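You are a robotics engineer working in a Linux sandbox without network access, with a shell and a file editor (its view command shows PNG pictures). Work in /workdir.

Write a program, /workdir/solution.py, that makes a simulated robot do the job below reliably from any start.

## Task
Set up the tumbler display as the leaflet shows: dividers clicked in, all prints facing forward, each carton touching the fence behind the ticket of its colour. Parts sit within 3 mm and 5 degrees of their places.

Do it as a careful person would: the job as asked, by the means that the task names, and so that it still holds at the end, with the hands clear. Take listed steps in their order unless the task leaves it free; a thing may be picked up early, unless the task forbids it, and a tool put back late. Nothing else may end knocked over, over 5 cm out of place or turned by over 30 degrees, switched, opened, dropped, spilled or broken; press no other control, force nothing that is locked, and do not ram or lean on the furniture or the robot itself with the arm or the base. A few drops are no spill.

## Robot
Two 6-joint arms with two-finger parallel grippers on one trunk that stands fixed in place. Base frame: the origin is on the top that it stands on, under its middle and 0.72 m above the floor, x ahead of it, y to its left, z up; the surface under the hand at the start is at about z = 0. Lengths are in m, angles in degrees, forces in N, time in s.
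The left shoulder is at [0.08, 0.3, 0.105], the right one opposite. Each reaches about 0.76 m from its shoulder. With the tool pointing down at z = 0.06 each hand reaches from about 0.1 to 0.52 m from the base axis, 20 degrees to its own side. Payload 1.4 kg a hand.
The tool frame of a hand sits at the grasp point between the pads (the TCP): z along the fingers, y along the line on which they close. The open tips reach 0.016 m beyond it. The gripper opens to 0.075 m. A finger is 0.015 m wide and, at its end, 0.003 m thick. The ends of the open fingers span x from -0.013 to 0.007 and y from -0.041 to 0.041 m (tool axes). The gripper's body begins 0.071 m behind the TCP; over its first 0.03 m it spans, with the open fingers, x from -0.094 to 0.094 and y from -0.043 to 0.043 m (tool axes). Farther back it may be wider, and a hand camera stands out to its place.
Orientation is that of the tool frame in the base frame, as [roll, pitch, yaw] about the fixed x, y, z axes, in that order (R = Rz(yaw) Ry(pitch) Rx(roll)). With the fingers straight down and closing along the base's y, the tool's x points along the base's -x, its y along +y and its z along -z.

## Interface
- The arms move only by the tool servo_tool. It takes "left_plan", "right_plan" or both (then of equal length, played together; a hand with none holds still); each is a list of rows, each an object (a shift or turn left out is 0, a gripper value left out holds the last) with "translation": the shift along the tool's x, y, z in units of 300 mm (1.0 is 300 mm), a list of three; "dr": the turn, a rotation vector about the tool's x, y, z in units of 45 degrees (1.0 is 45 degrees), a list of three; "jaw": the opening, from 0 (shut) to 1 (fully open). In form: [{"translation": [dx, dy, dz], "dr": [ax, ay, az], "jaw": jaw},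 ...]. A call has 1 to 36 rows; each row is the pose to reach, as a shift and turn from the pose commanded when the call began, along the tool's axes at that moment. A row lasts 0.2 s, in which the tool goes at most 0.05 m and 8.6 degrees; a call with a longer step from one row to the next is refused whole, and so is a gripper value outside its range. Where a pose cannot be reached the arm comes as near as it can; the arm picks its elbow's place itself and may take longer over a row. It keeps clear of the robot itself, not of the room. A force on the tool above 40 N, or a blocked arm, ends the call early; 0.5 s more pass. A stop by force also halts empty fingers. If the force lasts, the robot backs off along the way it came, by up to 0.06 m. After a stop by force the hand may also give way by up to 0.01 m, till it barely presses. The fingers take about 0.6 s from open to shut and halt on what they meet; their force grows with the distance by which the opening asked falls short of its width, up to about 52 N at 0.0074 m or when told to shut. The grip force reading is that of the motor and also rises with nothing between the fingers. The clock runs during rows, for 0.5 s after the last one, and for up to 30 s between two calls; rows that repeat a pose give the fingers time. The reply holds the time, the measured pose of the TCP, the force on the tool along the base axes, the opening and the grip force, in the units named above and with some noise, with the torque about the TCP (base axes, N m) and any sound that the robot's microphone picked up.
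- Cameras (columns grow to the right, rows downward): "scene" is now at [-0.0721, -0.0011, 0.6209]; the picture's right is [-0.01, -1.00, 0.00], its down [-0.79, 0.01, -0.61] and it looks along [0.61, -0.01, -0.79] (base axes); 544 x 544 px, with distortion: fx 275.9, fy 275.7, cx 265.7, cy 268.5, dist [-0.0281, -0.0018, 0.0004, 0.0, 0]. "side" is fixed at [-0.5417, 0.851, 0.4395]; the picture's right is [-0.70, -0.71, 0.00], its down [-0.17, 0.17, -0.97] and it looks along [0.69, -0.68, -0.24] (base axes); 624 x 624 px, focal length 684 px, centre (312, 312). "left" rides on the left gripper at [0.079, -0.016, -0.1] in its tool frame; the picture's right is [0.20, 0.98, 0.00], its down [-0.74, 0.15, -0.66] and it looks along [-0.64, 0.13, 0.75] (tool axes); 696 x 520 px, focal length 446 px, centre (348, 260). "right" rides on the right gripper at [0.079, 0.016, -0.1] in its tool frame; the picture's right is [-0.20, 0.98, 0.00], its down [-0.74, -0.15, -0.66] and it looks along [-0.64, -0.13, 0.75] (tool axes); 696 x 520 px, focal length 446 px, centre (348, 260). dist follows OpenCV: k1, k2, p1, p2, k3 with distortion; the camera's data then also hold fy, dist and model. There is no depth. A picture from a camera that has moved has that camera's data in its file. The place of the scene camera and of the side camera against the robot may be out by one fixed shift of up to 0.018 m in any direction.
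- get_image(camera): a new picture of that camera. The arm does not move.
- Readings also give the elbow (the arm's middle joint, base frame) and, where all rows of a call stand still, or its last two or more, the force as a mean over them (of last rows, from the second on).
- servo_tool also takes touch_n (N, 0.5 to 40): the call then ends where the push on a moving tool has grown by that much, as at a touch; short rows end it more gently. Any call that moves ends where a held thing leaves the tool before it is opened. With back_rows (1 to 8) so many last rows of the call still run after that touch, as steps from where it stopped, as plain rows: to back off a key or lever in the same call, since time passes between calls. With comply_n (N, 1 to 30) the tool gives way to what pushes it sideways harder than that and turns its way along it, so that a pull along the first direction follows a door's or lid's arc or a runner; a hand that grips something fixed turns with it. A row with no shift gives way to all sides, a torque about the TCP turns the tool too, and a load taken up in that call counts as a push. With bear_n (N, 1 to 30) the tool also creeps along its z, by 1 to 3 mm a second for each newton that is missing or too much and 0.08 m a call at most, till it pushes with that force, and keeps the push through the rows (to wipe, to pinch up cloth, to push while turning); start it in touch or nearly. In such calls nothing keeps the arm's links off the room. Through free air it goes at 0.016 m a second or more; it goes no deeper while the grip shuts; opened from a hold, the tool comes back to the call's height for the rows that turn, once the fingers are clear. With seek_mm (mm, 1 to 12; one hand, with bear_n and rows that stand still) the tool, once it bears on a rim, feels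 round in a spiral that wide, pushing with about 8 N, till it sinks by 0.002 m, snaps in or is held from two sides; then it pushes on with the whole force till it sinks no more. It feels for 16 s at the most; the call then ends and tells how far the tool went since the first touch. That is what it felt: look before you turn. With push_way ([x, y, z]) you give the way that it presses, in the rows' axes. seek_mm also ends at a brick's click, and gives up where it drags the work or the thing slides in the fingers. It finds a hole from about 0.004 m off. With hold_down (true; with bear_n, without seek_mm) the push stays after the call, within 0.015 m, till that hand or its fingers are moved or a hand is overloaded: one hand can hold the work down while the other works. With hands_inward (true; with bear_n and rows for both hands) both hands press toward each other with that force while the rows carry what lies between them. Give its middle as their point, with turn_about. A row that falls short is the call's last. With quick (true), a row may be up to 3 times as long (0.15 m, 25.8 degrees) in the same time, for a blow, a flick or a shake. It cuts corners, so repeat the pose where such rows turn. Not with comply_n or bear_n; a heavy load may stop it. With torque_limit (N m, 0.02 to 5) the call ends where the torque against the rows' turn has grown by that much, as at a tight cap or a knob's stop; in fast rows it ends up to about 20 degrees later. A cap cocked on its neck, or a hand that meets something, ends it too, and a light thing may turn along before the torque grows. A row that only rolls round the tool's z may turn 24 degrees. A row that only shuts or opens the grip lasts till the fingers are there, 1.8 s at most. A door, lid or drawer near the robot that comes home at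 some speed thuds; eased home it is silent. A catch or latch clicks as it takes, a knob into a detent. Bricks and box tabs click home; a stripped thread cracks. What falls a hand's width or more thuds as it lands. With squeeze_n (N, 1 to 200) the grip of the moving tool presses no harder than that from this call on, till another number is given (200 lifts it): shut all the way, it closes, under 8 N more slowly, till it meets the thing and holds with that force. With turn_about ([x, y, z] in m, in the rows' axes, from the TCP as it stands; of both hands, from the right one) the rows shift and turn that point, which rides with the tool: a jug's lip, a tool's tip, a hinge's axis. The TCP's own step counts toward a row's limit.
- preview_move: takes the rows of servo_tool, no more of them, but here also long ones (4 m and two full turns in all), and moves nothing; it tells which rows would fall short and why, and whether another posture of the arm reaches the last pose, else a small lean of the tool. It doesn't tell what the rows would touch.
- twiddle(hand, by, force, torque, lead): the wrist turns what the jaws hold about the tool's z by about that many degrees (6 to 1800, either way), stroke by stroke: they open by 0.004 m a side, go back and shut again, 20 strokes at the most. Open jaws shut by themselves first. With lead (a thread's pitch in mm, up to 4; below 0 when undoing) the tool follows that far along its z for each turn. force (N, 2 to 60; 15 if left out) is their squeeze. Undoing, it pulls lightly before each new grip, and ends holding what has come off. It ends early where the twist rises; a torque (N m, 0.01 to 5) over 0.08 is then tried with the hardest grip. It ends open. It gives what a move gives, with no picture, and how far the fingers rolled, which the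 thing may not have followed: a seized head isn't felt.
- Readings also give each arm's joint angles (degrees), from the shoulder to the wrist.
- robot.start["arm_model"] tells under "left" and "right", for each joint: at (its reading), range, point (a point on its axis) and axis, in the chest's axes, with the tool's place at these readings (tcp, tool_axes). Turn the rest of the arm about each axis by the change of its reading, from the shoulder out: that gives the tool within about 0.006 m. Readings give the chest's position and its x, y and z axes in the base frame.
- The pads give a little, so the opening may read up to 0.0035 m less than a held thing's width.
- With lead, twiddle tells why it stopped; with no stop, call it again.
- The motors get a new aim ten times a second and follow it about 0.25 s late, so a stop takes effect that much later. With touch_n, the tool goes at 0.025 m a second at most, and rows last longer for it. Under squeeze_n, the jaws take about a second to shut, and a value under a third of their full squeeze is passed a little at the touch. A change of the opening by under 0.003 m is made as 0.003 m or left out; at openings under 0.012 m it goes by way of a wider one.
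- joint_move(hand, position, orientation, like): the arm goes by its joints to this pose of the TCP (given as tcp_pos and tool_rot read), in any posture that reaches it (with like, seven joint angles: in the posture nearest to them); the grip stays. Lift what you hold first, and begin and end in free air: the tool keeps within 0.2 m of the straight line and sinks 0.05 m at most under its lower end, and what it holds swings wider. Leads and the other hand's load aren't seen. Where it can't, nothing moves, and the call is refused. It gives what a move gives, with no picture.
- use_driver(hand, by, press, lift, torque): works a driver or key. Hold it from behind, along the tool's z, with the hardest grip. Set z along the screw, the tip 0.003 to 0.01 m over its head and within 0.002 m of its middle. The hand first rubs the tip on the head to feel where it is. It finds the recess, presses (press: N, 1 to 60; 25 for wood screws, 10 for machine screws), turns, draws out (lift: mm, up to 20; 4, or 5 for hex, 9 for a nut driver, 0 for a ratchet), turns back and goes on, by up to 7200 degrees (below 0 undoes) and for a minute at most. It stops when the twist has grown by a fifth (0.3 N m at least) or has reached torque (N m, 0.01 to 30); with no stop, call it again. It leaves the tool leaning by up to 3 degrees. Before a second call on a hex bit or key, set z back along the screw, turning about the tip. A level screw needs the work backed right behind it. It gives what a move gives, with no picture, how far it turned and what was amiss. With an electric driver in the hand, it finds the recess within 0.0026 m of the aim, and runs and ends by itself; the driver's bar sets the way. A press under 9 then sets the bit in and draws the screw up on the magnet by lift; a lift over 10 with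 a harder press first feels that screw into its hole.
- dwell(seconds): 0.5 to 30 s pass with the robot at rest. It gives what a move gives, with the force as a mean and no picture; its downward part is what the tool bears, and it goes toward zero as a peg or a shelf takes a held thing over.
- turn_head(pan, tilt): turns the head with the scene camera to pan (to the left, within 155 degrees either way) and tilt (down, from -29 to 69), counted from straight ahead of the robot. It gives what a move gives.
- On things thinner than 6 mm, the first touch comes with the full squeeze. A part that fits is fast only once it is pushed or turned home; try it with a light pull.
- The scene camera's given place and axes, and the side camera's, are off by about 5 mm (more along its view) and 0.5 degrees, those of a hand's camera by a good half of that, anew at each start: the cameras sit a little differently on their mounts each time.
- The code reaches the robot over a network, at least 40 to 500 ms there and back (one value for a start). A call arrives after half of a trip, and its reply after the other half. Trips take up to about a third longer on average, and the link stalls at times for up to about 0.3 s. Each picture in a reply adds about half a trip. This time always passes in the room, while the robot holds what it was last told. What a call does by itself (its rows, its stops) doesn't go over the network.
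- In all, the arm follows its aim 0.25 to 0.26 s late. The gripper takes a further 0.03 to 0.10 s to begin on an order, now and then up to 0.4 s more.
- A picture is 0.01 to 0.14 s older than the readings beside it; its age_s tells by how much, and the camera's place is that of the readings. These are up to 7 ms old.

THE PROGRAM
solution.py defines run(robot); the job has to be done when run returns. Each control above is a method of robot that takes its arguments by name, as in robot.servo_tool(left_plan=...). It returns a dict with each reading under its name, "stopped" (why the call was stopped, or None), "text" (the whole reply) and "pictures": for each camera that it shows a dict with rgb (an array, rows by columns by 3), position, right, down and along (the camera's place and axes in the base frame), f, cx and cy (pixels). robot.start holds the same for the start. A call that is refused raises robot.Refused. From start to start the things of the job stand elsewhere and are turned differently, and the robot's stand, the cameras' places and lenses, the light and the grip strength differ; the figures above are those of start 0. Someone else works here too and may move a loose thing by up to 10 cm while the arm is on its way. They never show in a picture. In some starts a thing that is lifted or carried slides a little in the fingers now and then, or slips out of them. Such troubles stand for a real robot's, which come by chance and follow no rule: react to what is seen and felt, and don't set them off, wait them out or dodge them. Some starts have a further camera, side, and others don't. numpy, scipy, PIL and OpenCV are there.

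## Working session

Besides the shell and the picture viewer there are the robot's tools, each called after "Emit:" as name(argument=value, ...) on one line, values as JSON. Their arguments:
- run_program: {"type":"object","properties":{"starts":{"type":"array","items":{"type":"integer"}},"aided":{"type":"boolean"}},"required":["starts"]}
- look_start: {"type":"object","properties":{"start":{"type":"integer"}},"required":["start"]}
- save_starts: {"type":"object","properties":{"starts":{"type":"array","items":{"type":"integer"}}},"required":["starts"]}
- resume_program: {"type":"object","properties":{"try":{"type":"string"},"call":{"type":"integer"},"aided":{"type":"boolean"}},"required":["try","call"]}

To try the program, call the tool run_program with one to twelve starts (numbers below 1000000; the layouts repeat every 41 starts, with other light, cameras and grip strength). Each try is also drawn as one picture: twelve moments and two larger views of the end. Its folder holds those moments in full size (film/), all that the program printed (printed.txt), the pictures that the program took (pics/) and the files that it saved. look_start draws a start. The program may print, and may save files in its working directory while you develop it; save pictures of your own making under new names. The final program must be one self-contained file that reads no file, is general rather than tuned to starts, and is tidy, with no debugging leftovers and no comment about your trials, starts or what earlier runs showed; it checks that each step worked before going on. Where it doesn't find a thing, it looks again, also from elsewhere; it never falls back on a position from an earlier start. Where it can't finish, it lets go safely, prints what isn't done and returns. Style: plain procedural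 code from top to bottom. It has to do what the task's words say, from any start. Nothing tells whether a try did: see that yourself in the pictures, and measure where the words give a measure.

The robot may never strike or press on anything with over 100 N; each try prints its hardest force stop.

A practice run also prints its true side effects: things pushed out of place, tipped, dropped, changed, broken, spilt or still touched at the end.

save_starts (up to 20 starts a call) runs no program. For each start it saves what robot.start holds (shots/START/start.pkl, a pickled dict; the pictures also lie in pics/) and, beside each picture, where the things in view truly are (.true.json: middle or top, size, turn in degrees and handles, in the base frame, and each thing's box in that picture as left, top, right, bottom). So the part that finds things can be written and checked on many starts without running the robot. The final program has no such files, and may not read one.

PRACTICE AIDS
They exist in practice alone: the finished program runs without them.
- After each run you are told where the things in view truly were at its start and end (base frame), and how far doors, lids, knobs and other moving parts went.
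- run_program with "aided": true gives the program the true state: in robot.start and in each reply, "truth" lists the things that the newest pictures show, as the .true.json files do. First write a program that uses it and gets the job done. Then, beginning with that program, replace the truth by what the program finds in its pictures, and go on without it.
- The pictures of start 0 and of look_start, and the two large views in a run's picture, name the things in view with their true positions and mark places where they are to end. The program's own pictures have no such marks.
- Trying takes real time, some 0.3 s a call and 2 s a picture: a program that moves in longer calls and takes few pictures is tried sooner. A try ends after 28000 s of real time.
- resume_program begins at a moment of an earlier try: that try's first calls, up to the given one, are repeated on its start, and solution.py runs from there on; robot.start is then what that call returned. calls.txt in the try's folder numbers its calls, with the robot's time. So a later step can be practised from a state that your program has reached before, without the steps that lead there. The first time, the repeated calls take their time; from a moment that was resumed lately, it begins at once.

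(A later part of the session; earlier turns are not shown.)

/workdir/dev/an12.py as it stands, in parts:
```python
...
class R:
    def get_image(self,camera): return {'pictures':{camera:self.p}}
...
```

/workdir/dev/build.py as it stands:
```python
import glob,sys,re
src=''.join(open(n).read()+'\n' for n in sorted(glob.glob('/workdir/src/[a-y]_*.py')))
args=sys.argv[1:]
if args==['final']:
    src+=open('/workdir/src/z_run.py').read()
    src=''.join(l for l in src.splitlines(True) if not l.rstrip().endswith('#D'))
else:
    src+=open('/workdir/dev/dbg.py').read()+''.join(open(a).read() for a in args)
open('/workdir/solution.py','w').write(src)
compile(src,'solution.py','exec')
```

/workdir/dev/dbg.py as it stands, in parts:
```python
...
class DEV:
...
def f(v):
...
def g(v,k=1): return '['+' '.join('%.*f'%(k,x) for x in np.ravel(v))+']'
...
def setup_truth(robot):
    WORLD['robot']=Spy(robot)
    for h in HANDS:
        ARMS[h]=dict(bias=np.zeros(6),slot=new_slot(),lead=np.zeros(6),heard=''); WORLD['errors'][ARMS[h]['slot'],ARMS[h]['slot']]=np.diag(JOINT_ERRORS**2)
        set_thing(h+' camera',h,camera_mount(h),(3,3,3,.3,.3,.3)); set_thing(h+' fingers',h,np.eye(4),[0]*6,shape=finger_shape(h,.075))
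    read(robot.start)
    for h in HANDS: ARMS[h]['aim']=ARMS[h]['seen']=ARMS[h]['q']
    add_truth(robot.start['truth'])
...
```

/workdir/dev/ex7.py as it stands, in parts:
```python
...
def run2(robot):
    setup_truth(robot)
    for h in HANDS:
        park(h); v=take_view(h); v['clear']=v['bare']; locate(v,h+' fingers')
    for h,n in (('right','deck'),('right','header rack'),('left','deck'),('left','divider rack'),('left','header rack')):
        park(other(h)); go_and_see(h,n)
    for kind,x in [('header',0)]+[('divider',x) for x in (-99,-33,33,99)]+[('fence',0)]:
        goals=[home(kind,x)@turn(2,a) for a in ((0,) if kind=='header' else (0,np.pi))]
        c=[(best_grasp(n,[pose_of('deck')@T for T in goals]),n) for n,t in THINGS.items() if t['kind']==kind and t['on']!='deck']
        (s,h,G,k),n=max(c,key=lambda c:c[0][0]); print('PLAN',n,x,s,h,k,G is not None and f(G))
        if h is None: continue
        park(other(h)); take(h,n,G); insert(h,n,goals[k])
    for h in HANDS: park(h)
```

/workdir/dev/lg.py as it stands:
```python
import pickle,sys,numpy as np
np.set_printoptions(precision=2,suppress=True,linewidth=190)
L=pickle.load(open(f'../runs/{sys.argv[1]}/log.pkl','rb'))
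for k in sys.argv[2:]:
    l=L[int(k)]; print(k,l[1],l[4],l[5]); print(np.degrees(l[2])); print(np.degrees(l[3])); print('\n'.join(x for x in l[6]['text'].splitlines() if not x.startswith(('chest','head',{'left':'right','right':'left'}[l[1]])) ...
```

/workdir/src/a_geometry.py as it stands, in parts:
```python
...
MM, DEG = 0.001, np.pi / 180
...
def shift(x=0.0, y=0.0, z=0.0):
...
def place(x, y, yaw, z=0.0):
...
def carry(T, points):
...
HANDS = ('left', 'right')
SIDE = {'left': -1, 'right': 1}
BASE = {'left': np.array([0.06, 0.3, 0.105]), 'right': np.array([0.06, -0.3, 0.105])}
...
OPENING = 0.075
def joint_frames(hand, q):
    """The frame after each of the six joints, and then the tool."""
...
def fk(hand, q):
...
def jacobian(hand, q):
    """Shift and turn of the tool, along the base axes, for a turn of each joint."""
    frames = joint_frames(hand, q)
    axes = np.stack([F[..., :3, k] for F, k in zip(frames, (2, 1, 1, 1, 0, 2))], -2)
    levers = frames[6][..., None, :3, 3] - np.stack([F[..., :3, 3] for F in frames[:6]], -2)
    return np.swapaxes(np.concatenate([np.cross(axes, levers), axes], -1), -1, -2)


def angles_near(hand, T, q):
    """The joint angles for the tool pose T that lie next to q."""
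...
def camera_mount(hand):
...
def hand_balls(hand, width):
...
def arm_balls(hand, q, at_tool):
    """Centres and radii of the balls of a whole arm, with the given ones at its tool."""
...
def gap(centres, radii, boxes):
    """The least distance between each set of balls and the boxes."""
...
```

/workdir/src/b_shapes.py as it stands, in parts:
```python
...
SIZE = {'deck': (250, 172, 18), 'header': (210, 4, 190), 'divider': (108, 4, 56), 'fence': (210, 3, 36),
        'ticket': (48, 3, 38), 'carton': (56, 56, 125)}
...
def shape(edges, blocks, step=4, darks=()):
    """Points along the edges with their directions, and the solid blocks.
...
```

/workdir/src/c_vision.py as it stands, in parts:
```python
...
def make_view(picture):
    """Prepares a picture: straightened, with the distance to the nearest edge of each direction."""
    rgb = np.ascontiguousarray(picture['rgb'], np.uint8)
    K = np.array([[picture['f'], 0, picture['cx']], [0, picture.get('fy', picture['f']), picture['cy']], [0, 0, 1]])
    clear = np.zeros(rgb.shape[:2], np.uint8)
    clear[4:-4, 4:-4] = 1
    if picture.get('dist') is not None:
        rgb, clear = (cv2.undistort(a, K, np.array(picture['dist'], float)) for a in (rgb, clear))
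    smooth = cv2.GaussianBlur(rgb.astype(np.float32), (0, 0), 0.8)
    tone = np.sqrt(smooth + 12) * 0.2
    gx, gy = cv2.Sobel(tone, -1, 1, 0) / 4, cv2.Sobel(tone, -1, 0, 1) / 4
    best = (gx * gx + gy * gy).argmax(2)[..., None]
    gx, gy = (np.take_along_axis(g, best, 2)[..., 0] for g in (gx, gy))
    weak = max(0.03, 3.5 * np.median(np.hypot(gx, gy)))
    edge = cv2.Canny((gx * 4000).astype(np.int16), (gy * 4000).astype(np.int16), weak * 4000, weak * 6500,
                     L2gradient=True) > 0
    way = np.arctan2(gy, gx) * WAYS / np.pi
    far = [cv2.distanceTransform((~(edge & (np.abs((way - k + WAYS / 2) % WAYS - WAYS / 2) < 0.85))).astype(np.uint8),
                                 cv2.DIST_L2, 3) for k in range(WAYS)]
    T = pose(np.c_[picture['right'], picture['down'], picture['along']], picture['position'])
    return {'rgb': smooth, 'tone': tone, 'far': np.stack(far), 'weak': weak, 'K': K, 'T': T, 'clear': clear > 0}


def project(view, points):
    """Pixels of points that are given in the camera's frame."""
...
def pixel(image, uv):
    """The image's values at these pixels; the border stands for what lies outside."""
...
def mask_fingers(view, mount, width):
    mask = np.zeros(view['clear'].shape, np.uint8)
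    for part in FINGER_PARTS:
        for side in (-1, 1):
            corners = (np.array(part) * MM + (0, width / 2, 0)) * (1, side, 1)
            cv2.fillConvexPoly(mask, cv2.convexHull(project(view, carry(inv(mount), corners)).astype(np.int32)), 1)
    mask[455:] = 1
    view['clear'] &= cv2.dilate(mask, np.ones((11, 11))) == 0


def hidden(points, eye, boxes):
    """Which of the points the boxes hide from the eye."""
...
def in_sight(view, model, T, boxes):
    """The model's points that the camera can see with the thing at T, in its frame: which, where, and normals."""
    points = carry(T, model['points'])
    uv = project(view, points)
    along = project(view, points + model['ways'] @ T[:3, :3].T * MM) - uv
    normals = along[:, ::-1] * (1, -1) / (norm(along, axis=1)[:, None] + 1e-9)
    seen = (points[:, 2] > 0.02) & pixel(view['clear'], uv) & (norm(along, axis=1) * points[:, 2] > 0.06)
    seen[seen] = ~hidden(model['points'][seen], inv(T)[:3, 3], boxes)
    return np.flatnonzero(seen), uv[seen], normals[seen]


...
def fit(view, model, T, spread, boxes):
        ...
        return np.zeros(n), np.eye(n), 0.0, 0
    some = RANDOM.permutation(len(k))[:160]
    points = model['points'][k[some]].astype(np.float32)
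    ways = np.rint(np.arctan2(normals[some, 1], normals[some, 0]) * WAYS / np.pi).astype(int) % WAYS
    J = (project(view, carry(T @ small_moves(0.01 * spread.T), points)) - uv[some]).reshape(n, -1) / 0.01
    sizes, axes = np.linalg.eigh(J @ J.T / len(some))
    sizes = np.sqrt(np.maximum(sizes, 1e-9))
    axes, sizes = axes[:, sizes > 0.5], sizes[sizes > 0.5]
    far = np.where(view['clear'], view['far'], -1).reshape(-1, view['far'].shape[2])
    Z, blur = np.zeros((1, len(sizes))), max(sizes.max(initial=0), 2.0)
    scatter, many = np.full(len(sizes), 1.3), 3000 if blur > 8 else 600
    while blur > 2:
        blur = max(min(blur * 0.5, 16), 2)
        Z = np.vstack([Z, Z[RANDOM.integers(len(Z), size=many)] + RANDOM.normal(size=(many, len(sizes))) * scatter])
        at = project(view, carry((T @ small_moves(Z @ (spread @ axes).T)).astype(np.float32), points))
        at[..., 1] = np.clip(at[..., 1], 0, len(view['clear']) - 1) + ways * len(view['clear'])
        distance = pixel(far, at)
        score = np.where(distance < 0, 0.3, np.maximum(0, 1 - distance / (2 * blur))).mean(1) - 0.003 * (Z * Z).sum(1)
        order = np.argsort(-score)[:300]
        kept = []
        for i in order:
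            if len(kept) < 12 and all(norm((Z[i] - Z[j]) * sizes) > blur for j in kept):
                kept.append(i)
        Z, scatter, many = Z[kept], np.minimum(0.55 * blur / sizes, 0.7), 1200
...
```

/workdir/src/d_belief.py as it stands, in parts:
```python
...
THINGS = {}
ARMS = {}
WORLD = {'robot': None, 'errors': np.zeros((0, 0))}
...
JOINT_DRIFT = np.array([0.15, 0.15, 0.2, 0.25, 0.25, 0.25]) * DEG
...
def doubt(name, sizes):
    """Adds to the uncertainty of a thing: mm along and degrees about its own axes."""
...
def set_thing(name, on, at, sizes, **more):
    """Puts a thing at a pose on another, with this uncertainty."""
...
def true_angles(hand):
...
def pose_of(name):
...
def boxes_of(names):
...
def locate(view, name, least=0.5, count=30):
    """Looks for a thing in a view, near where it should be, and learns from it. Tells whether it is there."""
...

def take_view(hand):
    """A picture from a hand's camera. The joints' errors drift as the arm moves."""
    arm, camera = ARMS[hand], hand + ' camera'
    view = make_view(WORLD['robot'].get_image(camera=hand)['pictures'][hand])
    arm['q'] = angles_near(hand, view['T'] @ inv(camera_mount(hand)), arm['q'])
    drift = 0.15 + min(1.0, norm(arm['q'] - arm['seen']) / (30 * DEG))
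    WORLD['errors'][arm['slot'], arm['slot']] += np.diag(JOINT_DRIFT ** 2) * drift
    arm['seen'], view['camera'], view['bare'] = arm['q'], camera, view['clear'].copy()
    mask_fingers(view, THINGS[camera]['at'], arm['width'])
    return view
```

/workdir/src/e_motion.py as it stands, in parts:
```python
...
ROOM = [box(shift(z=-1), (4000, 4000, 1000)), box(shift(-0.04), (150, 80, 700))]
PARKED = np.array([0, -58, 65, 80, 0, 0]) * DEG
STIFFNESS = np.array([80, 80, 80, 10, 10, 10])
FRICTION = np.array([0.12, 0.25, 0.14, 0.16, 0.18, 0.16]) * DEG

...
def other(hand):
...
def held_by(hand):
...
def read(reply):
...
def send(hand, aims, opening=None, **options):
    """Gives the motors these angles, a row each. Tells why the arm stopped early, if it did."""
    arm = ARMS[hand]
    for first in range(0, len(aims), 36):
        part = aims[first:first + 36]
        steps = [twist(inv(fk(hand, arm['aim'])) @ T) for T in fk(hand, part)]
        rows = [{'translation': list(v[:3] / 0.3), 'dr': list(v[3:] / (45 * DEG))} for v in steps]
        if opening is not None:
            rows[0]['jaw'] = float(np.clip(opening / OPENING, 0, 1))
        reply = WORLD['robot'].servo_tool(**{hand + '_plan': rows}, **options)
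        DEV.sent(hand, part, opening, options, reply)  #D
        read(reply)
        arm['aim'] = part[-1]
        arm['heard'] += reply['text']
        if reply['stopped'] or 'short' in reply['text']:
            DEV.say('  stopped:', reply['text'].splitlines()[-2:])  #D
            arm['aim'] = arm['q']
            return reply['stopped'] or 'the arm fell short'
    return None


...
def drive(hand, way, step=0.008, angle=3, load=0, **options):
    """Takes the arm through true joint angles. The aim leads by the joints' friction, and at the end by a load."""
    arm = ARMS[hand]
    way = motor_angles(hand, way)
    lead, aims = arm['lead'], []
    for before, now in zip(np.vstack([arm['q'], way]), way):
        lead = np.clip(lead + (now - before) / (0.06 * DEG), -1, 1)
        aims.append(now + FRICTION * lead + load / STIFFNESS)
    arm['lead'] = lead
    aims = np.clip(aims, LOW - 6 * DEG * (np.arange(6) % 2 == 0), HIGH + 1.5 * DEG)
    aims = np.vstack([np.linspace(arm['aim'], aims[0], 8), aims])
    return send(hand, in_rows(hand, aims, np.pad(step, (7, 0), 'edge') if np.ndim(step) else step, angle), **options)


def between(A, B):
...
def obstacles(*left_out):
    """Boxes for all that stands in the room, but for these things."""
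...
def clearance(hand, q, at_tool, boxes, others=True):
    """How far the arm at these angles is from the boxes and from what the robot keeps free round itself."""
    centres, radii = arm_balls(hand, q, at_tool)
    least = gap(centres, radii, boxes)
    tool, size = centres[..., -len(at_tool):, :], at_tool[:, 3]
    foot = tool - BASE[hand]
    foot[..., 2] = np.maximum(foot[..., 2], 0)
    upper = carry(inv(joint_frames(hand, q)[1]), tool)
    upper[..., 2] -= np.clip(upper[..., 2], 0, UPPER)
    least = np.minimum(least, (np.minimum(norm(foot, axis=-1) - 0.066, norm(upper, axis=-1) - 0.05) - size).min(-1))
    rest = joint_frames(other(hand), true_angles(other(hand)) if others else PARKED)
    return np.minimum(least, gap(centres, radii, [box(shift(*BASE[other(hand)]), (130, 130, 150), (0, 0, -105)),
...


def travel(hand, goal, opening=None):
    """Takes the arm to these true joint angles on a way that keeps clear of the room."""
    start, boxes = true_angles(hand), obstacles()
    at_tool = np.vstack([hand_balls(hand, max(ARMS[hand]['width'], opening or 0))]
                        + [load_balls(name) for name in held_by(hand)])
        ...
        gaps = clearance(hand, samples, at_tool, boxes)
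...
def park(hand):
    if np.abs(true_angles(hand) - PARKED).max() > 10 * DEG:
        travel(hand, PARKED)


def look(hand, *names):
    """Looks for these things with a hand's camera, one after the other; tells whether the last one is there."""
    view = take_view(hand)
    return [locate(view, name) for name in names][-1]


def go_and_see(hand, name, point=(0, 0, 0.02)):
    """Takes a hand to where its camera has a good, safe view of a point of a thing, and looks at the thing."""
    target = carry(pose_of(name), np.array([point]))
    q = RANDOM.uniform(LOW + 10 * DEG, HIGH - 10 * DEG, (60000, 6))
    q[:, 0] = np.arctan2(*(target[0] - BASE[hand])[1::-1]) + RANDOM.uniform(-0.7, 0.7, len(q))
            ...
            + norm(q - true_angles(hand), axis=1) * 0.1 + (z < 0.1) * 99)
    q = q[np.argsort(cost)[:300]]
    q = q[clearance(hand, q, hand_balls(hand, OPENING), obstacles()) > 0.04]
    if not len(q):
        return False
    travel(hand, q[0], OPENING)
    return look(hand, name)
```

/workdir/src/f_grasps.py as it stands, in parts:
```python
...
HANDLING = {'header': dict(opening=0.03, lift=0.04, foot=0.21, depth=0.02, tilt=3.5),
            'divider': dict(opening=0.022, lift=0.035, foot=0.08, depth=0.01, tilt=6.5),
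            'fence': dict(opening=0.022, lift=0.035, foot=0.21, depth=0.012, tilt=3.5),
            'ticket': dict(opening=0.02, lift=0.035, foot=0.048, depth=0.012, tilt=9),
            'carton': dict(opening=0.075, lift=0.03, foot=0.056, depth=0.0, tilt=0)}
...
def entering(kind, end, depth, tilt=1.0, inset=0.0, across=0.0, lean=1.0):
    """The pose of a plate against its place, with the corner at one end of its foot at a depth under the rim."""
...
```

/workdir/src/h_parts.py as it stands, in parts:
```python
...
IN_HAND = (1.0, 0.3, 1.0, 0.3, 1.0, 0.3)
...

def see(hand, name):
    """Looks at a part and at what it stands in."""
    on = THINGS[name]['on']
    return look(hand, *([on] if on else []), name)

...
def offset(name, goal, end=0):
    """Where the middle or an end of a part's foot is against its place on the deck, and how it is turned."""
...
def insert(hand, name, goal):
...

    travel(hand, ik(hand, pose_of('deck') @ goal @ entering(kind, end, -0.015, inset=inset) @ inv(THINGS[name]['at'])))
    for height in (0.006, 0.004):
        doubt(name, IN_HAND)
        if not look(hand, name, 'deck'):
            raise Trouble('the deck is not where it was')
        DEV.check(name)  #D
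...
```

Emit:
run_program(starts=[1], aided=true)

```text
start 1: the program crashed; ended at 57 s after 28 calls; force stops 0; side effects: lane board is still touched; picture: runs/014_start1/film.png
truly, at the start (base frame, m): display deck middle [0.335, -0.071, 0.019], turned -161.0 degrees; front fence middle [0.388, 0.2, 0.023], turned -90.0 degrees; header board middle [0.434, 0.2, 0.1], turned -90.0 degrees; little tumbler carton middle [0.461, -0.337, 0.063], turned 72.0 degrees; yellow price ticket middle [0.22, -0.38, 0.024], turned -90.0 degrees; little tumbler carton middle [0.437, -0.45, 0.063], turned -19.0 degrees; pink price ticket middle [0.22, -0.442, 0.024], turned -90.0 degrees; little tumbler carton middle [0.34, -0.303, 0.063], turned 85.0 degrees; blue price ticket middle [0.22, -0.318, 0.024], turned -90.0 degrees; lane divider middle [0.26, 0.23, 0.034], turned -90.0 degrees; lane divider middle [0.26, 0.19, 0.034], turned -90.0 degrees; lane divider middle [0.26, 0.15, 0.034], turned -90.0 degrees; lane divider middle [0.26, 0.11, 0.034], turned -90.0 degrees; leaflet middle [0.634, -0.163, 0.133], turned -87.0 degrees; tumbler shipping case middle [0.65, 0.41, 0.068], turned -87.0 degrees
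truly, at the end (base frame, m): display deck middle [0.335, -0.071, 0.019], turned -161.0 degrees; front fence middle [0.388, 0.2, 0.023], turned -90.0 degrees; header board middle [0.347, -0.14, 0.138], turned -160.0 degrees; little tumbler carton middle [0.461, -0.337, 0.063], turned 72.0 degrees; yellow price ticket middle [0.22, -0.38, 0.024], turned -90.0 degrees; little tumbler carton middle [0.437, -0.45, 0.063], turned -19.0 degrees; pink price ticket middle [0.22, -0.442, 0.024], turned -90.0 degrees; little tumbler carton middle [0.34, -0.303, 0.063], turned 85.0 degrees; blue price ticket middle [0.22, -0.318, 0.024], turned -90.0 degrees; lane divider middle [0.26, 0.23, 0.034], turned -90.0 degrees; lane divider middle [0.26, 0.19, 0.034], turned -90.0 degrees; lane divider middle [0.26, 0.15, 0.034], turned -90.0 degrees; lane divider middle [0.26, 0.11, 0.034], turned -90.0 degrees; leaflet middle [0.634, -0.163, 0.133], turned -87.0 degrees
 [-0 84 87 89 92] [-0.4] [0 -58 65 80 0 0]
    v2 right right fingers ok 0.96/130 z=1.1 [-1.5 -1.8 2.2 | 0.1 0.0 0.0]
  travel right 0 gap [90 98 99 94 50] [49.6] [73 -7 121 54 37 -37]
    v3 right deck ok 0.86/582 z=1.7 [5.3 -10.6 -2.6 | -1.1 0.1 0.7]
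  travel right 0 gap [54 82 81 90 76] [53.6] [54 31 57 61 -1 84]
    v4 right header rack ok 0.86/372 z=2.3 [-0.1 2.0 -0.4 | -0.9 0.4 -0.6]
  travel right 0 gap [79 126 125 114 92] [79.1] [0 -58 65 80 0 0]
  travel left 0 gap [92 90 97 81 84] [62.4] [-51 36 55 82 7 49]
    v5 left  deck ok 0.88/590 z=2.6 [6.9 13.4 -3.6 | 1.8 -0.0 0.3]
  travel left 0 gap [81 53 40 55 68] [38.3] [-20 -0 103 82 9 -76]
    v6 left  divider rack ok 0.91/434 z=2.8 [-9.3 6.3 0.5 | 0.2 0.2 1.1]
  travel left 0 gap [66 61 49 41 43] [40.2] [11 -13 122 47 37 -63]
    v7 left  header rack ok 0.65/272 z=4.3 [-9.9 -8.9 -1.3 | -0.0 0.5 0.6]
PLAN header 0 0.7360544217687075 right 0 [80.0 -0.0 176.0 | -155.9 0.0 90.0]
  travel left 0 gap [34 100 114 105 92] [33.9] [0 -58 65 80 0 0]
  travel right 0 gap [91 113 125 107 31] [30.2] [36 31 63 41 -45 -35]
    v8 right header rack ok 0.83/62 z=0.8 [-0.8 -1.6 0.1 | -0.1 0.1 0.3]
    v8 right header ok 0.92/60 z=1.5 [1.1 -0.1 -3.0 | 0.0 0.3 -0.0]
    v9 right header rack ok 0.91/89 z=0.8 [0.1 -0.8 -0.6 | -0.1 -0.1 -0.0]
    v9 right header ok 0.92/90 z=0.1 [-0.1 -0.0 -0.1 | -0.0 -0.0 -0.0]
    v10 right header rack ok 0.94/110 z=0.7 [-0.7 -0.2 -0.2 | -0.0 0.0 -0.0]
    v10 right header ok 0.95/110 z=0.4 [-0.5 0.1 0.1 | 0.0 0.0 -0.0]
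  at grasp [0.9 1.6 -1.0 | -0.1 0.3 0.1]
  gripped 0.0032 [-1.1 -0.5 0.3 | 0.1 -0.0 -0.1]
    v11 right header ok 0.95/59 z=0.1 [0.0 0.1 -0.0 | -0.0 -0.1 0.0]
  travel right 0 gap [16 39 59 63 13] [12.9] [44 -47 129 37 21 11]
    v12 right header ok 0.79/60 z=1.0 [0.4 0.4 -0.1 | 0.1 0.1 0.2]
    v12 right deck MISS 0.00/0 z=0.0 [-0.0 0.0 0.0 | -0.0 0.0 0.0]
Traceback (most recent call last):
  File "solution.py", line 1010, in run
    try: run2(robot)
         ~~~~^^^^^^^
  File "solution.py", line 1023, in run2
    park(other(h)); take(h,n,G); insert(h,n,goals[k])
                                 ~~~~~~^^^^^^^^^^^^^^
  File "solution.py", line 899, in insert
    raise Trouble('the deck is not where it was')
<run_path>.Trouble: the deck is not where it was
```

```bash
cd /workdir/dev; cat mont.py; cat > mv.py <<'E'
import sys,cv2,numpy as np
run=sys.argv[1]; ns=[int(a) for a in sys.argv[2:]]
ims=[cv2.imread(f'/workdir/runs/{run}/v{n:03d}.jpg') for n in ns]
ims=[cv2.copyMakeBorder(cv2.resize(i,None,fx=520/i.shape[0],fy=520/i.shape[0]),0,0,0,696-int(round(i.shape[1]*520/i.shape[0])),0) for i in ims if i is not None]
c=1 if len(ims)==1 else 2 if len(ims)<=4 else 3
while len(ims)%c: ims.append(ims[0]*0)
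im=np.vstack([np.hstack(ims[i:i+c]) for i in range(0,len(ims),c)])
if im.shape[1]>1600: im=cv2.resize(im,None,fx=1600/im.shape[1],fy=1600/im.shape[1],interpolation=cv2.INTER_AREA)
cv2.imwrite('/workdir/pics/a.png',im)
E
python3 mv.py 014_start1 7 8 10 12
```

```text
import sys
from PIL import Image
out,cols,scale=sys.argv[1],int(sys.argv[2]),float(sys.argv[3]); fs=sys.argv[4:]
ims=[Image.open(f).convert('RGB') for f in fs]
w=int(max(i.width for i in ims)*scale);h=int(max(i.height for i in ims)*scale)
W=Image.new('RGB',(w*cols,h*((len(ims)+cols-1)//cols)))
for k,i in enumerate(ims): W.paste(i.resize((int(i.width*scale),int(i.height*scale)),Image.LANCZOS),((k%cols)*w,(k//cols)*h))
W.save('/workdir/pics/'+out+'.png')
```

View /workdir/pics/a.png

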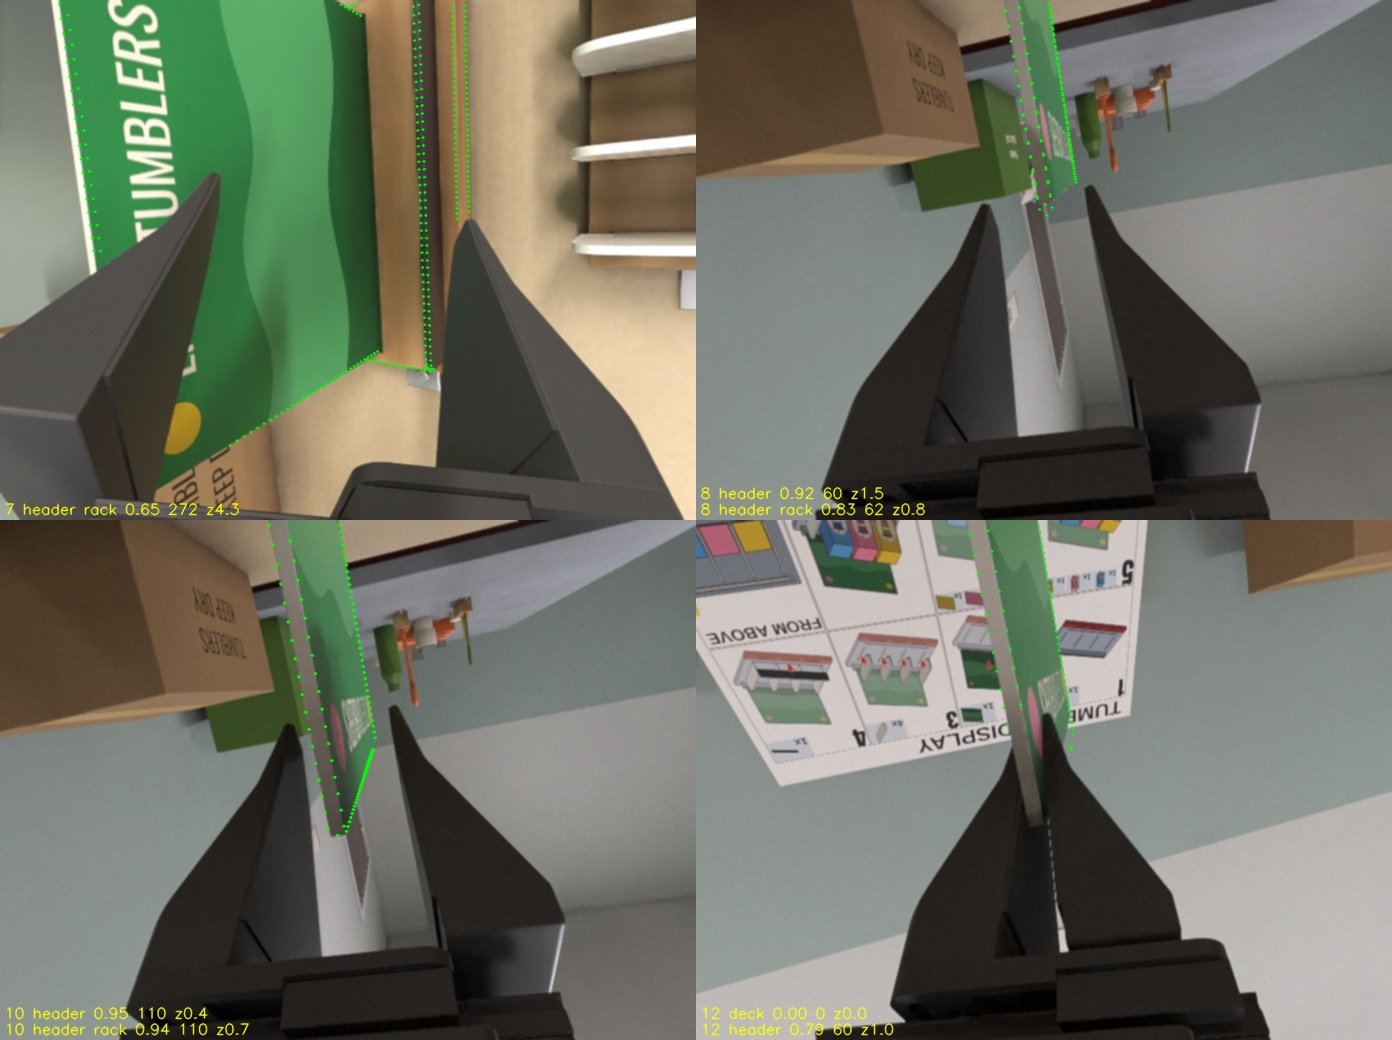

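View /workdir/runs/014_start1/film.png

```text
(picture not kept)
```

```bash
cd /workdir/dev; python3 lg.py 014_start1 -1 | tail -16; ls ../runs/014_start1/ ../runs/014_start1/pics ../runs/014_start1/film; cat ../runs/014_start1/calls.txt | tr '\n' ';'
```

```text
 [ 42.81 -23.58 106.    37.83   3.1    0.42]
 [ 43.29 -31.37 113.38  36.95   9.11   4.42]
 [ 43.74 -38.59 120.21  36.14  14.67   8.13]
 [ 44.03 -43.28 124.65  35.61  18.28  10.54]
 [ 44.21 -46.31 127.52  35.27  20.62  12.1 ]]
[ 38.96  37.19  48.54  44.89 -43.78 -30.88]
time: 56.3
right_tcp_pos: [0.2747, -0.1616, 0.237]
right_tool_rot: [177.6, 64.0, -161.7]
right_contact_force: [-1.3, 1.5, 2.4]
right_moment: [-0.06, 0.13, -0.04]
right_gripper_width: 0.0032
right_gripper_force: 49.7
right_joint angles: [44.4, -45.7, 0.0, 127.4, 36.2, 111.0, 11.9]
right_elbow: [-0.061, -0.4181, 0.289]
right joints allow a turn about the tool's z of: [110.0, -140.0]
../runs/014_start1/:
calls.txt
film
film.png
log.pkl
pics
printed.txt
solution.py
v001.jpg
v002.jpg
v003.jpg
v004.jpg
v005.jpg
v006.jpg
v007.jpg
v008.jpg
v009.jpg
v010.jpg
v011.jpg
v012.jpg

../runs/014_start1/film:
00_0s.png
01_8s.png
02_13s.png
03_13s.png
04_18s.png
05_27s.png
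06_33s.png
07_40s.png
08_46s.png
09_46s.png
10_52s.png
11_57s.png

../runs/014_start1/pics:
000_left.json
000_left.png
000_right.json
000_right.png
000_scene.json
000_scene.png
000_side.json
000_side.png
002_left.json
002_left.png
005_right.json
005_right.png
007_right.json
007_right.png
011_right.json
011_right.png
015_left.json
015_left.png
018_left.json
018_left.png
020_left.json
020_left.png
024_right.json
024_right.png
027_right.json
027_right.png
029_right.json
029_right.png
034_right.json
034_right.png
036_right.json
036_right.png
1 3.3 s servo_tool;2 3.5 s get_image;3 7.6 s servo_tool;4 7.8 s get_image;5 12.6 s servo_tool;6 12.8 s get_image;7 18.0 s servo_tool;8 18.2 s get_image;9 22.7 s servo_tool;10 26.9 s servo_tool;11 27.2 s get_image;12 32.8 s servo_tool;13 33.0 s get_image;14 35.4 s servo_tool;15 35.6 s get_image;16 39.7 s servo_tool;17 44.0 s servo_tool;18 44.2 s get_image;19 45.9 s servo_tool;20 46.1 s get_image;21 47.8 s servo_tool;22 48.0 s get_image;23 49.2 s servo_tool;24 50.8 s servo_tool;25 52.5 s servo_tool;26 52.7 s get_image;27 56.3 s servo_tool;28 56.5 s get_image;
```

```bash
cd /workdir/dev; python3 - <<'E'
def sub(p,*pairs):
    p='../src/'+p if not p.startswith('.') else p; s=open(p).read()
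    for a,b in zip(pairs[::2],pairs[1::2]):
        assert s.count(a)==1,(p,a,s.count(a))
        s=s.replace(a,b)
    open(p,'w').write(s)
open('ed.py','w').write('''def sub(p,*pairs):
    p='../src/'+p if not p.startswith('.') else p; s=open(p).read()
    for a,b in zip(pairs[::2],pairs[1::2]):
        assert s.count(a)==1,(p,a,s.count(a))
        s=s.replace(a,b)
    open(p,'w').write(s)
''')
sub('c_vision.py',
'''    """Prepares a picture: straightened, with the distance to the nearest edge of each direction."""''',
'''    """Prepares a picture: straightened, with the distance to the nearest edge of each direction
    and with the depth up to which each pixel has a free view."""''',
"'T': T, 'clear': clear > 0}","'T': T,\n            'free': clear * np.float32(9)}",
"mask = np.zeros(view['clear'].shape, np.uint8)","mask = np.zeros(view['free'].shape, np.uint8)",
"""    view['clear'] &= cv2.dilate(mask, np.ones((11, 11))) == 0
""","""    view['free'][cv2.dilate(mask, np.ones((11, 11))) > 0] = 0


def mask_balls(view, centres, radii):
    \"\"\"Marks what lies behind these balls (in the camera's frame) as hidden.\"\"\"
    depth = np.full_like(view['free'], 9)
    for k in np.argsort(-centres[:, 2]):
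        if centres[k, 2] > 0.05:
            size = view['K'][0, 0] * (radii[k] + 0.004) * norm(centres[k]) / centres[k, 2] ** 2
            cv2.circle(depth, project(view, centres[k]).astype(int).tolist(), int(size) + 1, centres[k, 2], -1)
    view['free'] = np.minimum(view['free'], depth)
""",
"(points[:, 2] > 0.02) & pixel(view['clear'], uv) & (norm(along, axis=1) * points[:, 2] > 0.06)",
"(points[:, 2] > 0.02) & (points[:, 2] < pixel(view['free'], uv))\n    seen &= norm(along, axis=1) * points[:, 2] > 0.135 * MM * view['K'][0, 0]",
"    far = np.where(view['clear'], view['far'], -1).reshape(-1, view['far'].shape[2])\n",
"    rows, columns = view['free'].shape\n    far = np.where(view['free'] > carry(T, points)[:, 2].mean(), view['far'], -1).reshape(-1, columns)\n",
"np.clip(at[..., 1], 0, len(view['clear']) - 1) + ways * len(view['clear'])","np.clip(at[..., 1], 0, rows - 1) + ways * rows")
s=open('../src/d_belief.py').read()
s=s[:s.index('def take_view')]+'''def take_view(eye):
    """A picture from the scene camera or from a hand's. The joints' errors drift as an arm moves."""
    view = make_view(WORLD['robot'].get_image(camera=eye)['pictures'][eye])
    view['camera'], view['bare'] = eye + ' camera', view['free'].copy()
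    if eye in HANDS:
        ARMS[eye]['q'] = angles_near(eye, view['T'] @ inv(camera_mount(eye)), ARMS[eye]['q'])
        mask_fingers(view, THINGS[view['camera']]['at'], ARMS[eye]['width'])
    else:
        THINGS['head']['at'] = view['T']
    for hand, arm in ARMS.items():
        moved = norm(arm['q'] - arm['seen']) / DEG
        WORLD['errors'][arm['slot'], arm['slot']] += np.diag(JOINT_DRIFT ** 2) * (0.15 * (moved > 0.2) + min(1, moved / 30))
        arm['seen'] = arm['q']
        if hand != eye:
            centres, radii = arm_balls(hand, true_angles(hand), hand_balls(hand, arm['width']))
            mask_balls(view, carry(inv(pose_of(view['camera'])), centres), radii)
    return view
'''
open('../src/d_belief.py','w').write(s)
sub('e_motion.py',
'''    lead, aims = arm['lead'], []
    for before, now in zip(np.vstack([arm['q'], way]), way):
        lead = np.clip(lead + (now - before) / (0.06 * DEG), -1, 1)
        aims.append(now + FRICTION * lead + load / STIFFNESS)
''','''    lead, aims = arm['lead'], []
    for before, now in zip(np.vstack([arm['q'], way]), way):
        lead = np.clip(lead + (now - before) / (0.06 * DEG), -1, 1)
        aims.append(now + FRICTION * lead + load / STIFFNESS)
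    for name in held_by(hand):
        kind, tools = THINGS[name]['kind'], fk(hand, way)
        lever = tools[:, :3, :3] @ (THINGS[name]['at'] @ shift(z=SIZE[kind][2] * MM / 2))[:3, 3]
        lift = np.array([0, 0, WEIGHT.get(kind, 0.0)])
        aims += np.einsum('nij,ni->nj', jacobian(hand, way), np.c_[lever * 0 + lift, np.cross(lever, lift)]) / STIFFNESS
''',
'''The aim leads by the joints' friction, and at the end by a load."""''','''The aim leads by the joints' friction and by their loads."""''',
'''FRICTION =''','''WEIGHT = {'header': 1.2, 'divider': 0.2, 'fence': 0.2, 'carton': 1.0}
FRICTION =''',
'''def look(hand, *names):
    """Looks for these things with a hand's camera, one after the other; tells whether the last one is there."""
    view = take_view(hand)
    return [locate(view, name) for name in names][-1]
''','''def look(eyes, *names):
    """Looks for these things with these cameras; gives those that were found."""
    found = set()
    for eye in eyes:
        view = take_view(eye)
        found.update(name for name in names if locate(view, name))
    return found
''',
'''    q = q[clearance(hand, q, hand_balls(hand, OPENING), obstacles()) > 0.04]
    if not len(q):
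        return False
    travel(hand, q[0], OPENING)
    return look(hand, name)
''','''    q = q[clearance(hand, q, hand_balls(hand, OPENING), obstacles() + boxes_of(held_by(other(hand)))) > 0.04]
    cameras = (fk(hand, q) @ camera_mount(hand))[:, None, :3, 3]
    sight = cameras + (target - cameras) * np.linspace(0, 0.85, 20)[:, None]
    centres, radii = arm_balls(other(hand), true_angles(other(hand)), hand_balls(other(hand), 0))
    room = np.minimum(gap(sight, 0, boxes_of(THINGS)), (norm(sight[:, :, None] - centres, axis=-1) - radii).min((1, 2)))
    q = q[room > 0.008]
    if len(q):
        travel(hand, q[0], OPENING)
    return len(q) > 0
''',
'''def go_and_see(hand, name, point=(0, 0, 0.02)):
    """Takes a hand to where its camera has a good, safe view of a point of a thing, and looks at the thing."""
    target = carry(pose_of(name), np.array([point]))
''','''def watch(hand, T):
    """Takes a hand to where its camera has a good, safe view of a spot. Tells whether there is such a place."""
    target = T[None, :3, 3]
''',
"q = q[np.argsort(cost)[:300]]","q = q[np.argsort(cost)[:1000]]",
"    start, boxes = true_angles(hand), obstacles()\n","    start, boxes = true_angles(hand), obstacles() + boxes_of(held_by(other(hand)))\n")
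sub('h_parts.py',
"return look(hand, *([on] if on else []), name)","return name in look([hand], *([on] if on else []), name)",
"    look(hand, name)\n","    look([hand], name)\n",
'''entering(kind, end, -0.015, inset=inset) @ inv(THINGS[name]['at'])))
    for height in (0.006, 0.004):
        doubt(name, IN_HAND)
        if not look(hand, name, 'deck'):
''','''entering(kind, end, -0.025, inset=inset) @ inv(THINGS[name]['at'])))
    DEV.say('  aim-q', g((ARMS[hand]['aim'] - ARMS[hand]['q']) / DEG, 2), f(offset(name, goal, end)))  #D
    eyes = [hand, 'scene']
    if watch(other(hand), pose_of('deck') @ goal @ shift(end * HANDLING[kind]['foot'] / 2, 0, full + 0.01)):
        eyes = [other(hand), hand]
    for height in (0.007, 0.004):
        doubt(name, IN_HAND)
        if 'deck' not in look(eyes, 'deck', name):
''',
"        look(hand, name, 'deck')\n        miss","        look(eyes, 'deck', name)\n        miss",
"    look(hand, name, 'deck')\n    DEV.say('  along'","    look(eyes, 'deck', name)\n    DEV.say('  along'",
"    look(hand, name, 'deck')\n    DEV.say('  down'","    look(eyes, 'deck', name)\n    DEV.say('  down'",
"    look(hand, name, 'deck')\n    DEV.say('  rest'","    look(eyes, 'deck', name)\n    DEV.say('  rest'",
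"    see(hand, name)\n    DEV.say('  placed'","    look(eyes, 'deck', name)\n    DEV.say('  placed'")
sub('./dbg.py',"    read(robot.start)\n","    set_thing('head',None,make_view(robot.start['pictures']['scene'])['T'],[0]*6); set_thing('scene camera','head',np.eye(4),(8,8,10,.5,.5,.5))\n    read(robot.start)\n")
sub('./ex7.py',"v['clear']=v['bare']","v['free']=v['bare']","go_and_see(h,n)","watch(h,pose_of(n)@shift(z=.05)); look([h],n)","    for h,n in ((","    look(['scene'],'deck','header rack','divider rack','ticket rack')\n    for h,n in ((")
E
python3 build.py ex7.py
```

```text
(no output)
```

Emit:
run_program(starts=[1], aided=true)

```text
start 1: the program crashed; ended at 37 s after 18 calls; force stops 0; side effects: none; picture: runs/015_start1/film.png
truly, at the start (base frame, m): display deck middle [0.335, -0.071, 0.019], turned -161.0 degrees; front fence middle [0.388, 0.2, 0.023], turned -90.0 degrees; header board middle [0.434, 0.2, 0.1], turned -90.0 degrees; little tumbler carton middle [0.461, -0.337, 0.063], turned 72.0 degrees; yellow price ticket middle [0.22, -0.38, 0.024], turned -90.0 degrees; little tumbler carton middle [0.437, -0.45, 0.063], turned -19.0 degrees; pink price ticket middle [0.22, -0.442, 0.024], turned -90.0 degrees; little tumbler carton middle [0.34, -0.303, 0.063], turned 85.0 degrees; blue price ticket middle [0.22, -0.318, 0.024], turned -90.0 degrees; lane divider middle [0.26, 0.23, 0.034], turned -90.0 degrees; lane divider middle [0.26, 0.19, 0.034], turned -90.0 degrees; lane divider middle [0.26, 0.15, 0.034], turned -90.0 degrees; lane divider middle [0.26, 0.11, 0.034], turned -90.0 degrees; leaflet middle [0.634, -0.163, 0.133], turned -87.0 degrees; tumbler shipping case middle [0.65, 0.41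, 0.068], turned -87.0 degrees
truly, at the end (base frame, m): display deck middle [0.335, -0.071, 0.019], turned -161.0 degrees; front fence middle [0.388, 0.2, 0.023], turned -90.0 degrees; header board middle [0.434, 0.2, 0.1], turned -90.0 degrees; little tumbler carton middle [0.461, -0.337, 0.063], turned 72.0 degrees; yellow price ticket middle [0.22, -0.38, 0.024], turned -90.0 degrees; little tumbler carton middle [0.437, -0.45, 0.063], turned -19.0 degrees; pink price ticket middle [0.22, -0.442, 0.024], turned -90.0 degrees; little tumbler carton middle [0.34, -0.303, 0.063], turned 85.0 degrees; blue price ticket middle [0.22, -0.318, 0.024], turned -90.0 degrees; lane divider middle [0.26, 0.23, 0.034], turned -90.0 degrees; lane divider middle [0.26, 0.19, 0.034], turned -90.0 degrees; lane divider middle [0.26, 0.15, 0.034], turned -90.0 degrees; lane divider middle [0.26, 0.11, 0.034], turned -90.0 degrees
  travel left 0 gap [28 73 84 90 92] [28.0] [0 -58 65 80 0 0]
    v1 left  left fingers ok 0.96/130 z=1.9 [0.8 -1.7 -3.2 | -0.3 -0.1 0.2]
  travel right 0 gap [-0 84 87 89 92] [-0.4] [0 -58 65 80 0 0]
    v2 right right fingers ok 0.96/130 z=1.1 [-1.5 -1.8 2.2 | 0.1 0.0 0.0]
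    v3 scene deck ok 0.85/780 z=1.7 [8.5 -14.8 3.5 | -0.2 -0.1 0.8]
    v3 scene header rack ok 0.79/588 z=1.3 [-2.0 -2.3 -3.2 | -0.1 -0.4 0.1]
    v3 scene divider rack ok 0.79/625 z=0.3 [-1.0 1.1 0.3 | -0.0 0.0 0.1]
    v3 scene ticket rack ok 0.77/384 z=0.7 [-1.9 -3.1 -0.6 | -0.0 0.1 -0.3]
  travel right 0 gap [91 98 111 103 41] [40.8] [68 11 87 82 33 47]
    v4 right deck ok 0.86/510 z=1.6 [4.2 -11.7 -5.6 | -1.1 -0.1 0.2]
  travel right 0 gap [46 62 77 83 75] [46.2] [65 34 58 54 23 54]
    v5 right header rack ok 0.85/354 z=2.9 [4.0 8.2 2.2 | 0.3 0.1 -0.9]
  travel right 0 gap [69 126 125 114 92] [69.1] [0 -58 65 80 0 0]
  travel left 0 gap [91 108 119 117 89] [88.7] [-66 3 101 52 -18 81]
    v6 left  deck ok 0.87/545 z=2.1 [10.1 11.2 2.6 | 2.3 -0.9 0.6]
  travel left 0 gap [94 93 97 93 59] [59.0] [-54 -41 129 72 -18 89]
    v7 left  divider rack ok 0.91/478 z=2.1 [-2.3 0.6 2.1 | -0.1 0.1 0.4]
  travel left 0 gap [56 79 72 57 43] [43.4] [-49 -0 117 47 -45 37]
    v8 left  header rack ok 0.87/209 z=3.7 [-6.0 -5.1 -2.4 | -0.8 0.4 0.7]
PLAN header 0 0.7360544217687075 right 0 [80.0 -0.0 176.0 | -155.9 0.0 90.0]
  travel left 0 gap [41 70 112 105 92] [35.8] [0 -58 65 80 0 0]
  travel right 0 gap [90 114 125 107 31] [30.1] [36 30 64 40 -45 -35]
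  stopped: ['chest axes: [[1.0, 0.0, 0.0], [0.0, 1.0, 0.0], [0.0, 0.0, 1.0]]', 'head pan, tilt: [-7.4, 45.3]']
Traceback (most recent call last):
  File "solution.py", line 1048, in run
    try: run2(robot)
         ~~~~^^^^^^^
  File "solution.py", line 1062, in run2
    park(other(h)); take(h,n,G); insert(h,n,goals[k])
                    ~~~~^^^^^^^
  File "solution.py", line 887, in take
    travel(hand, ik(hand, pose_of(name) @ grasp @ shift(z=-BACK)), how['opening'])
    ~~~~~~^^^^^^^^^^^^^^^^^^^^^^^^^^^^^^^^^^^^^^^^^^^^^^^^^^^^^^^^^^^^^^^^^^^^^^^^
  File "solution.py", line 739, in travel
    raise Trouble(stop or 'the arm did not get there')
<run_path>.Trouble: the arm fell short
```

```bash
cd /workdir/dev; python3 lg.py 015_start1 -1
```

```text
-1 right 0.03 {}
[[  0.03 -57.77  65.5   78.62  -1.03   0.4 ]
 [  2.45 -51.86  64.61  76.12  -3.52  -1.75]
 [  4.84 -45.95  64.47  73.4   -6.55  -4.11]
 [  7.21 -40.12  64.35  70.72  -9.55  -6.44]
 [  9.54 -34.37  64.23  68.07 -12.51  -8.74]
 [ 11.84 -28.7   64.12  65.47 -15.43 -11.01]
 [ 14.11 -23.12  64.01  62.9  -18.31 -13.24]
 [ 16.33 -17.63  63.91  60.38 -21.14 -15.44]
 [ 18.52 -12.23  63.81  57.9  -23.92 -17.59]
 [ 20.67  -6.93  63.72  55.47 -26.66 -19.71]
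 [ 22.78  -1.73  63.64  53.08 -29.34 -21.8 ]
 [ 24.86   3.39  63.57  50.73 -31.98 -23.84]
 [ 26.9    8.42  63.5   48.42 -34.58 -25.86]
 [ 28.91  13.37  63.45  46.16 -37.13 -27.83]
 [ 30.88  18.25  63.4   43.93 -39.64 -29.78]
 [ 32.82  23.05  63.35  41.74 -42.11 -31.69]
 [ 34.47  27.14  63.32  39.87 -44.22 -33.33]
 [ 35.68  30.12  63.3   38.51 -45.75 -34.51]]
[  0.18 -57.43  64.84  78.73  -0.61   0.54]
time: 37.1
right_tcp_pos: [0.21, -0.2511, 0.4891]
right_tool_rot: [-138.6, 80.5, -118.4]
right_contact_force: [-0.4, 0.5, 0.8]
right_moment: [-0.02, 0.0, 0.03]
right_gripper_width: 0.0304
right_gripper_force: 0.1
right_joint angles: [17.5, -36.4, 0.0, 64.2, 69.3, 87.7, -6.6]
right_elbow: [-0.0703, -0.3411, 0.3182]
right hand out of reach, approached as far as the arm can: row 4 (row 4: the arm can't take that pose from this posture; short by 0.015 m and 2.0 degrees)
right joints allow a turn about the tool's z of: [0.0, 0.0]
```

```bash
cd /workdir/dev; python3 - <<'E'
from ed import sub
sub('e_motion.py',
"PARKED = np.array([0, -58, 65, 80, 0, 0]) * DEG","PARKED = {hand: np.array([-25 * SIDE[hand], -30, 72, 48, 0, 0]) * DEG for hand in HANDS}",
"if others else PARKED)","if others else PARKED[other(hand)])",
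"""    if np.abs(true_angles(hand) - PARKED).max() > 10 * DEG:
        travel(hand, PARKED)""","""    if np.abs(true_angles(hand) - PARKED[hand]).max() > 10 * DEG:
        travel(hand, PARKED[hand])""",
"""    upper = carry(inv(joint_frames(hand, q)[1]), tool)
""","""    frames = joint_frames(hand, q)
    least = np.minimum(least, ((frames[4][..., :3, 3] - BASE[hand]) * frames[0][..., :3, 0]).sum(-1) - 0.03)
    upper = carry(inv(frames[1]), tool)
""",
"or 'short' in reply['text']:","or 'out of reach' in reply['text']:",
"reply['text'].splitlines()[-2:])","reply['stopped'], [x for x in reply['text'].splitlines() if 'short' in x])")
E
python3 build.py ex7.py
```

```text
(no output)
```

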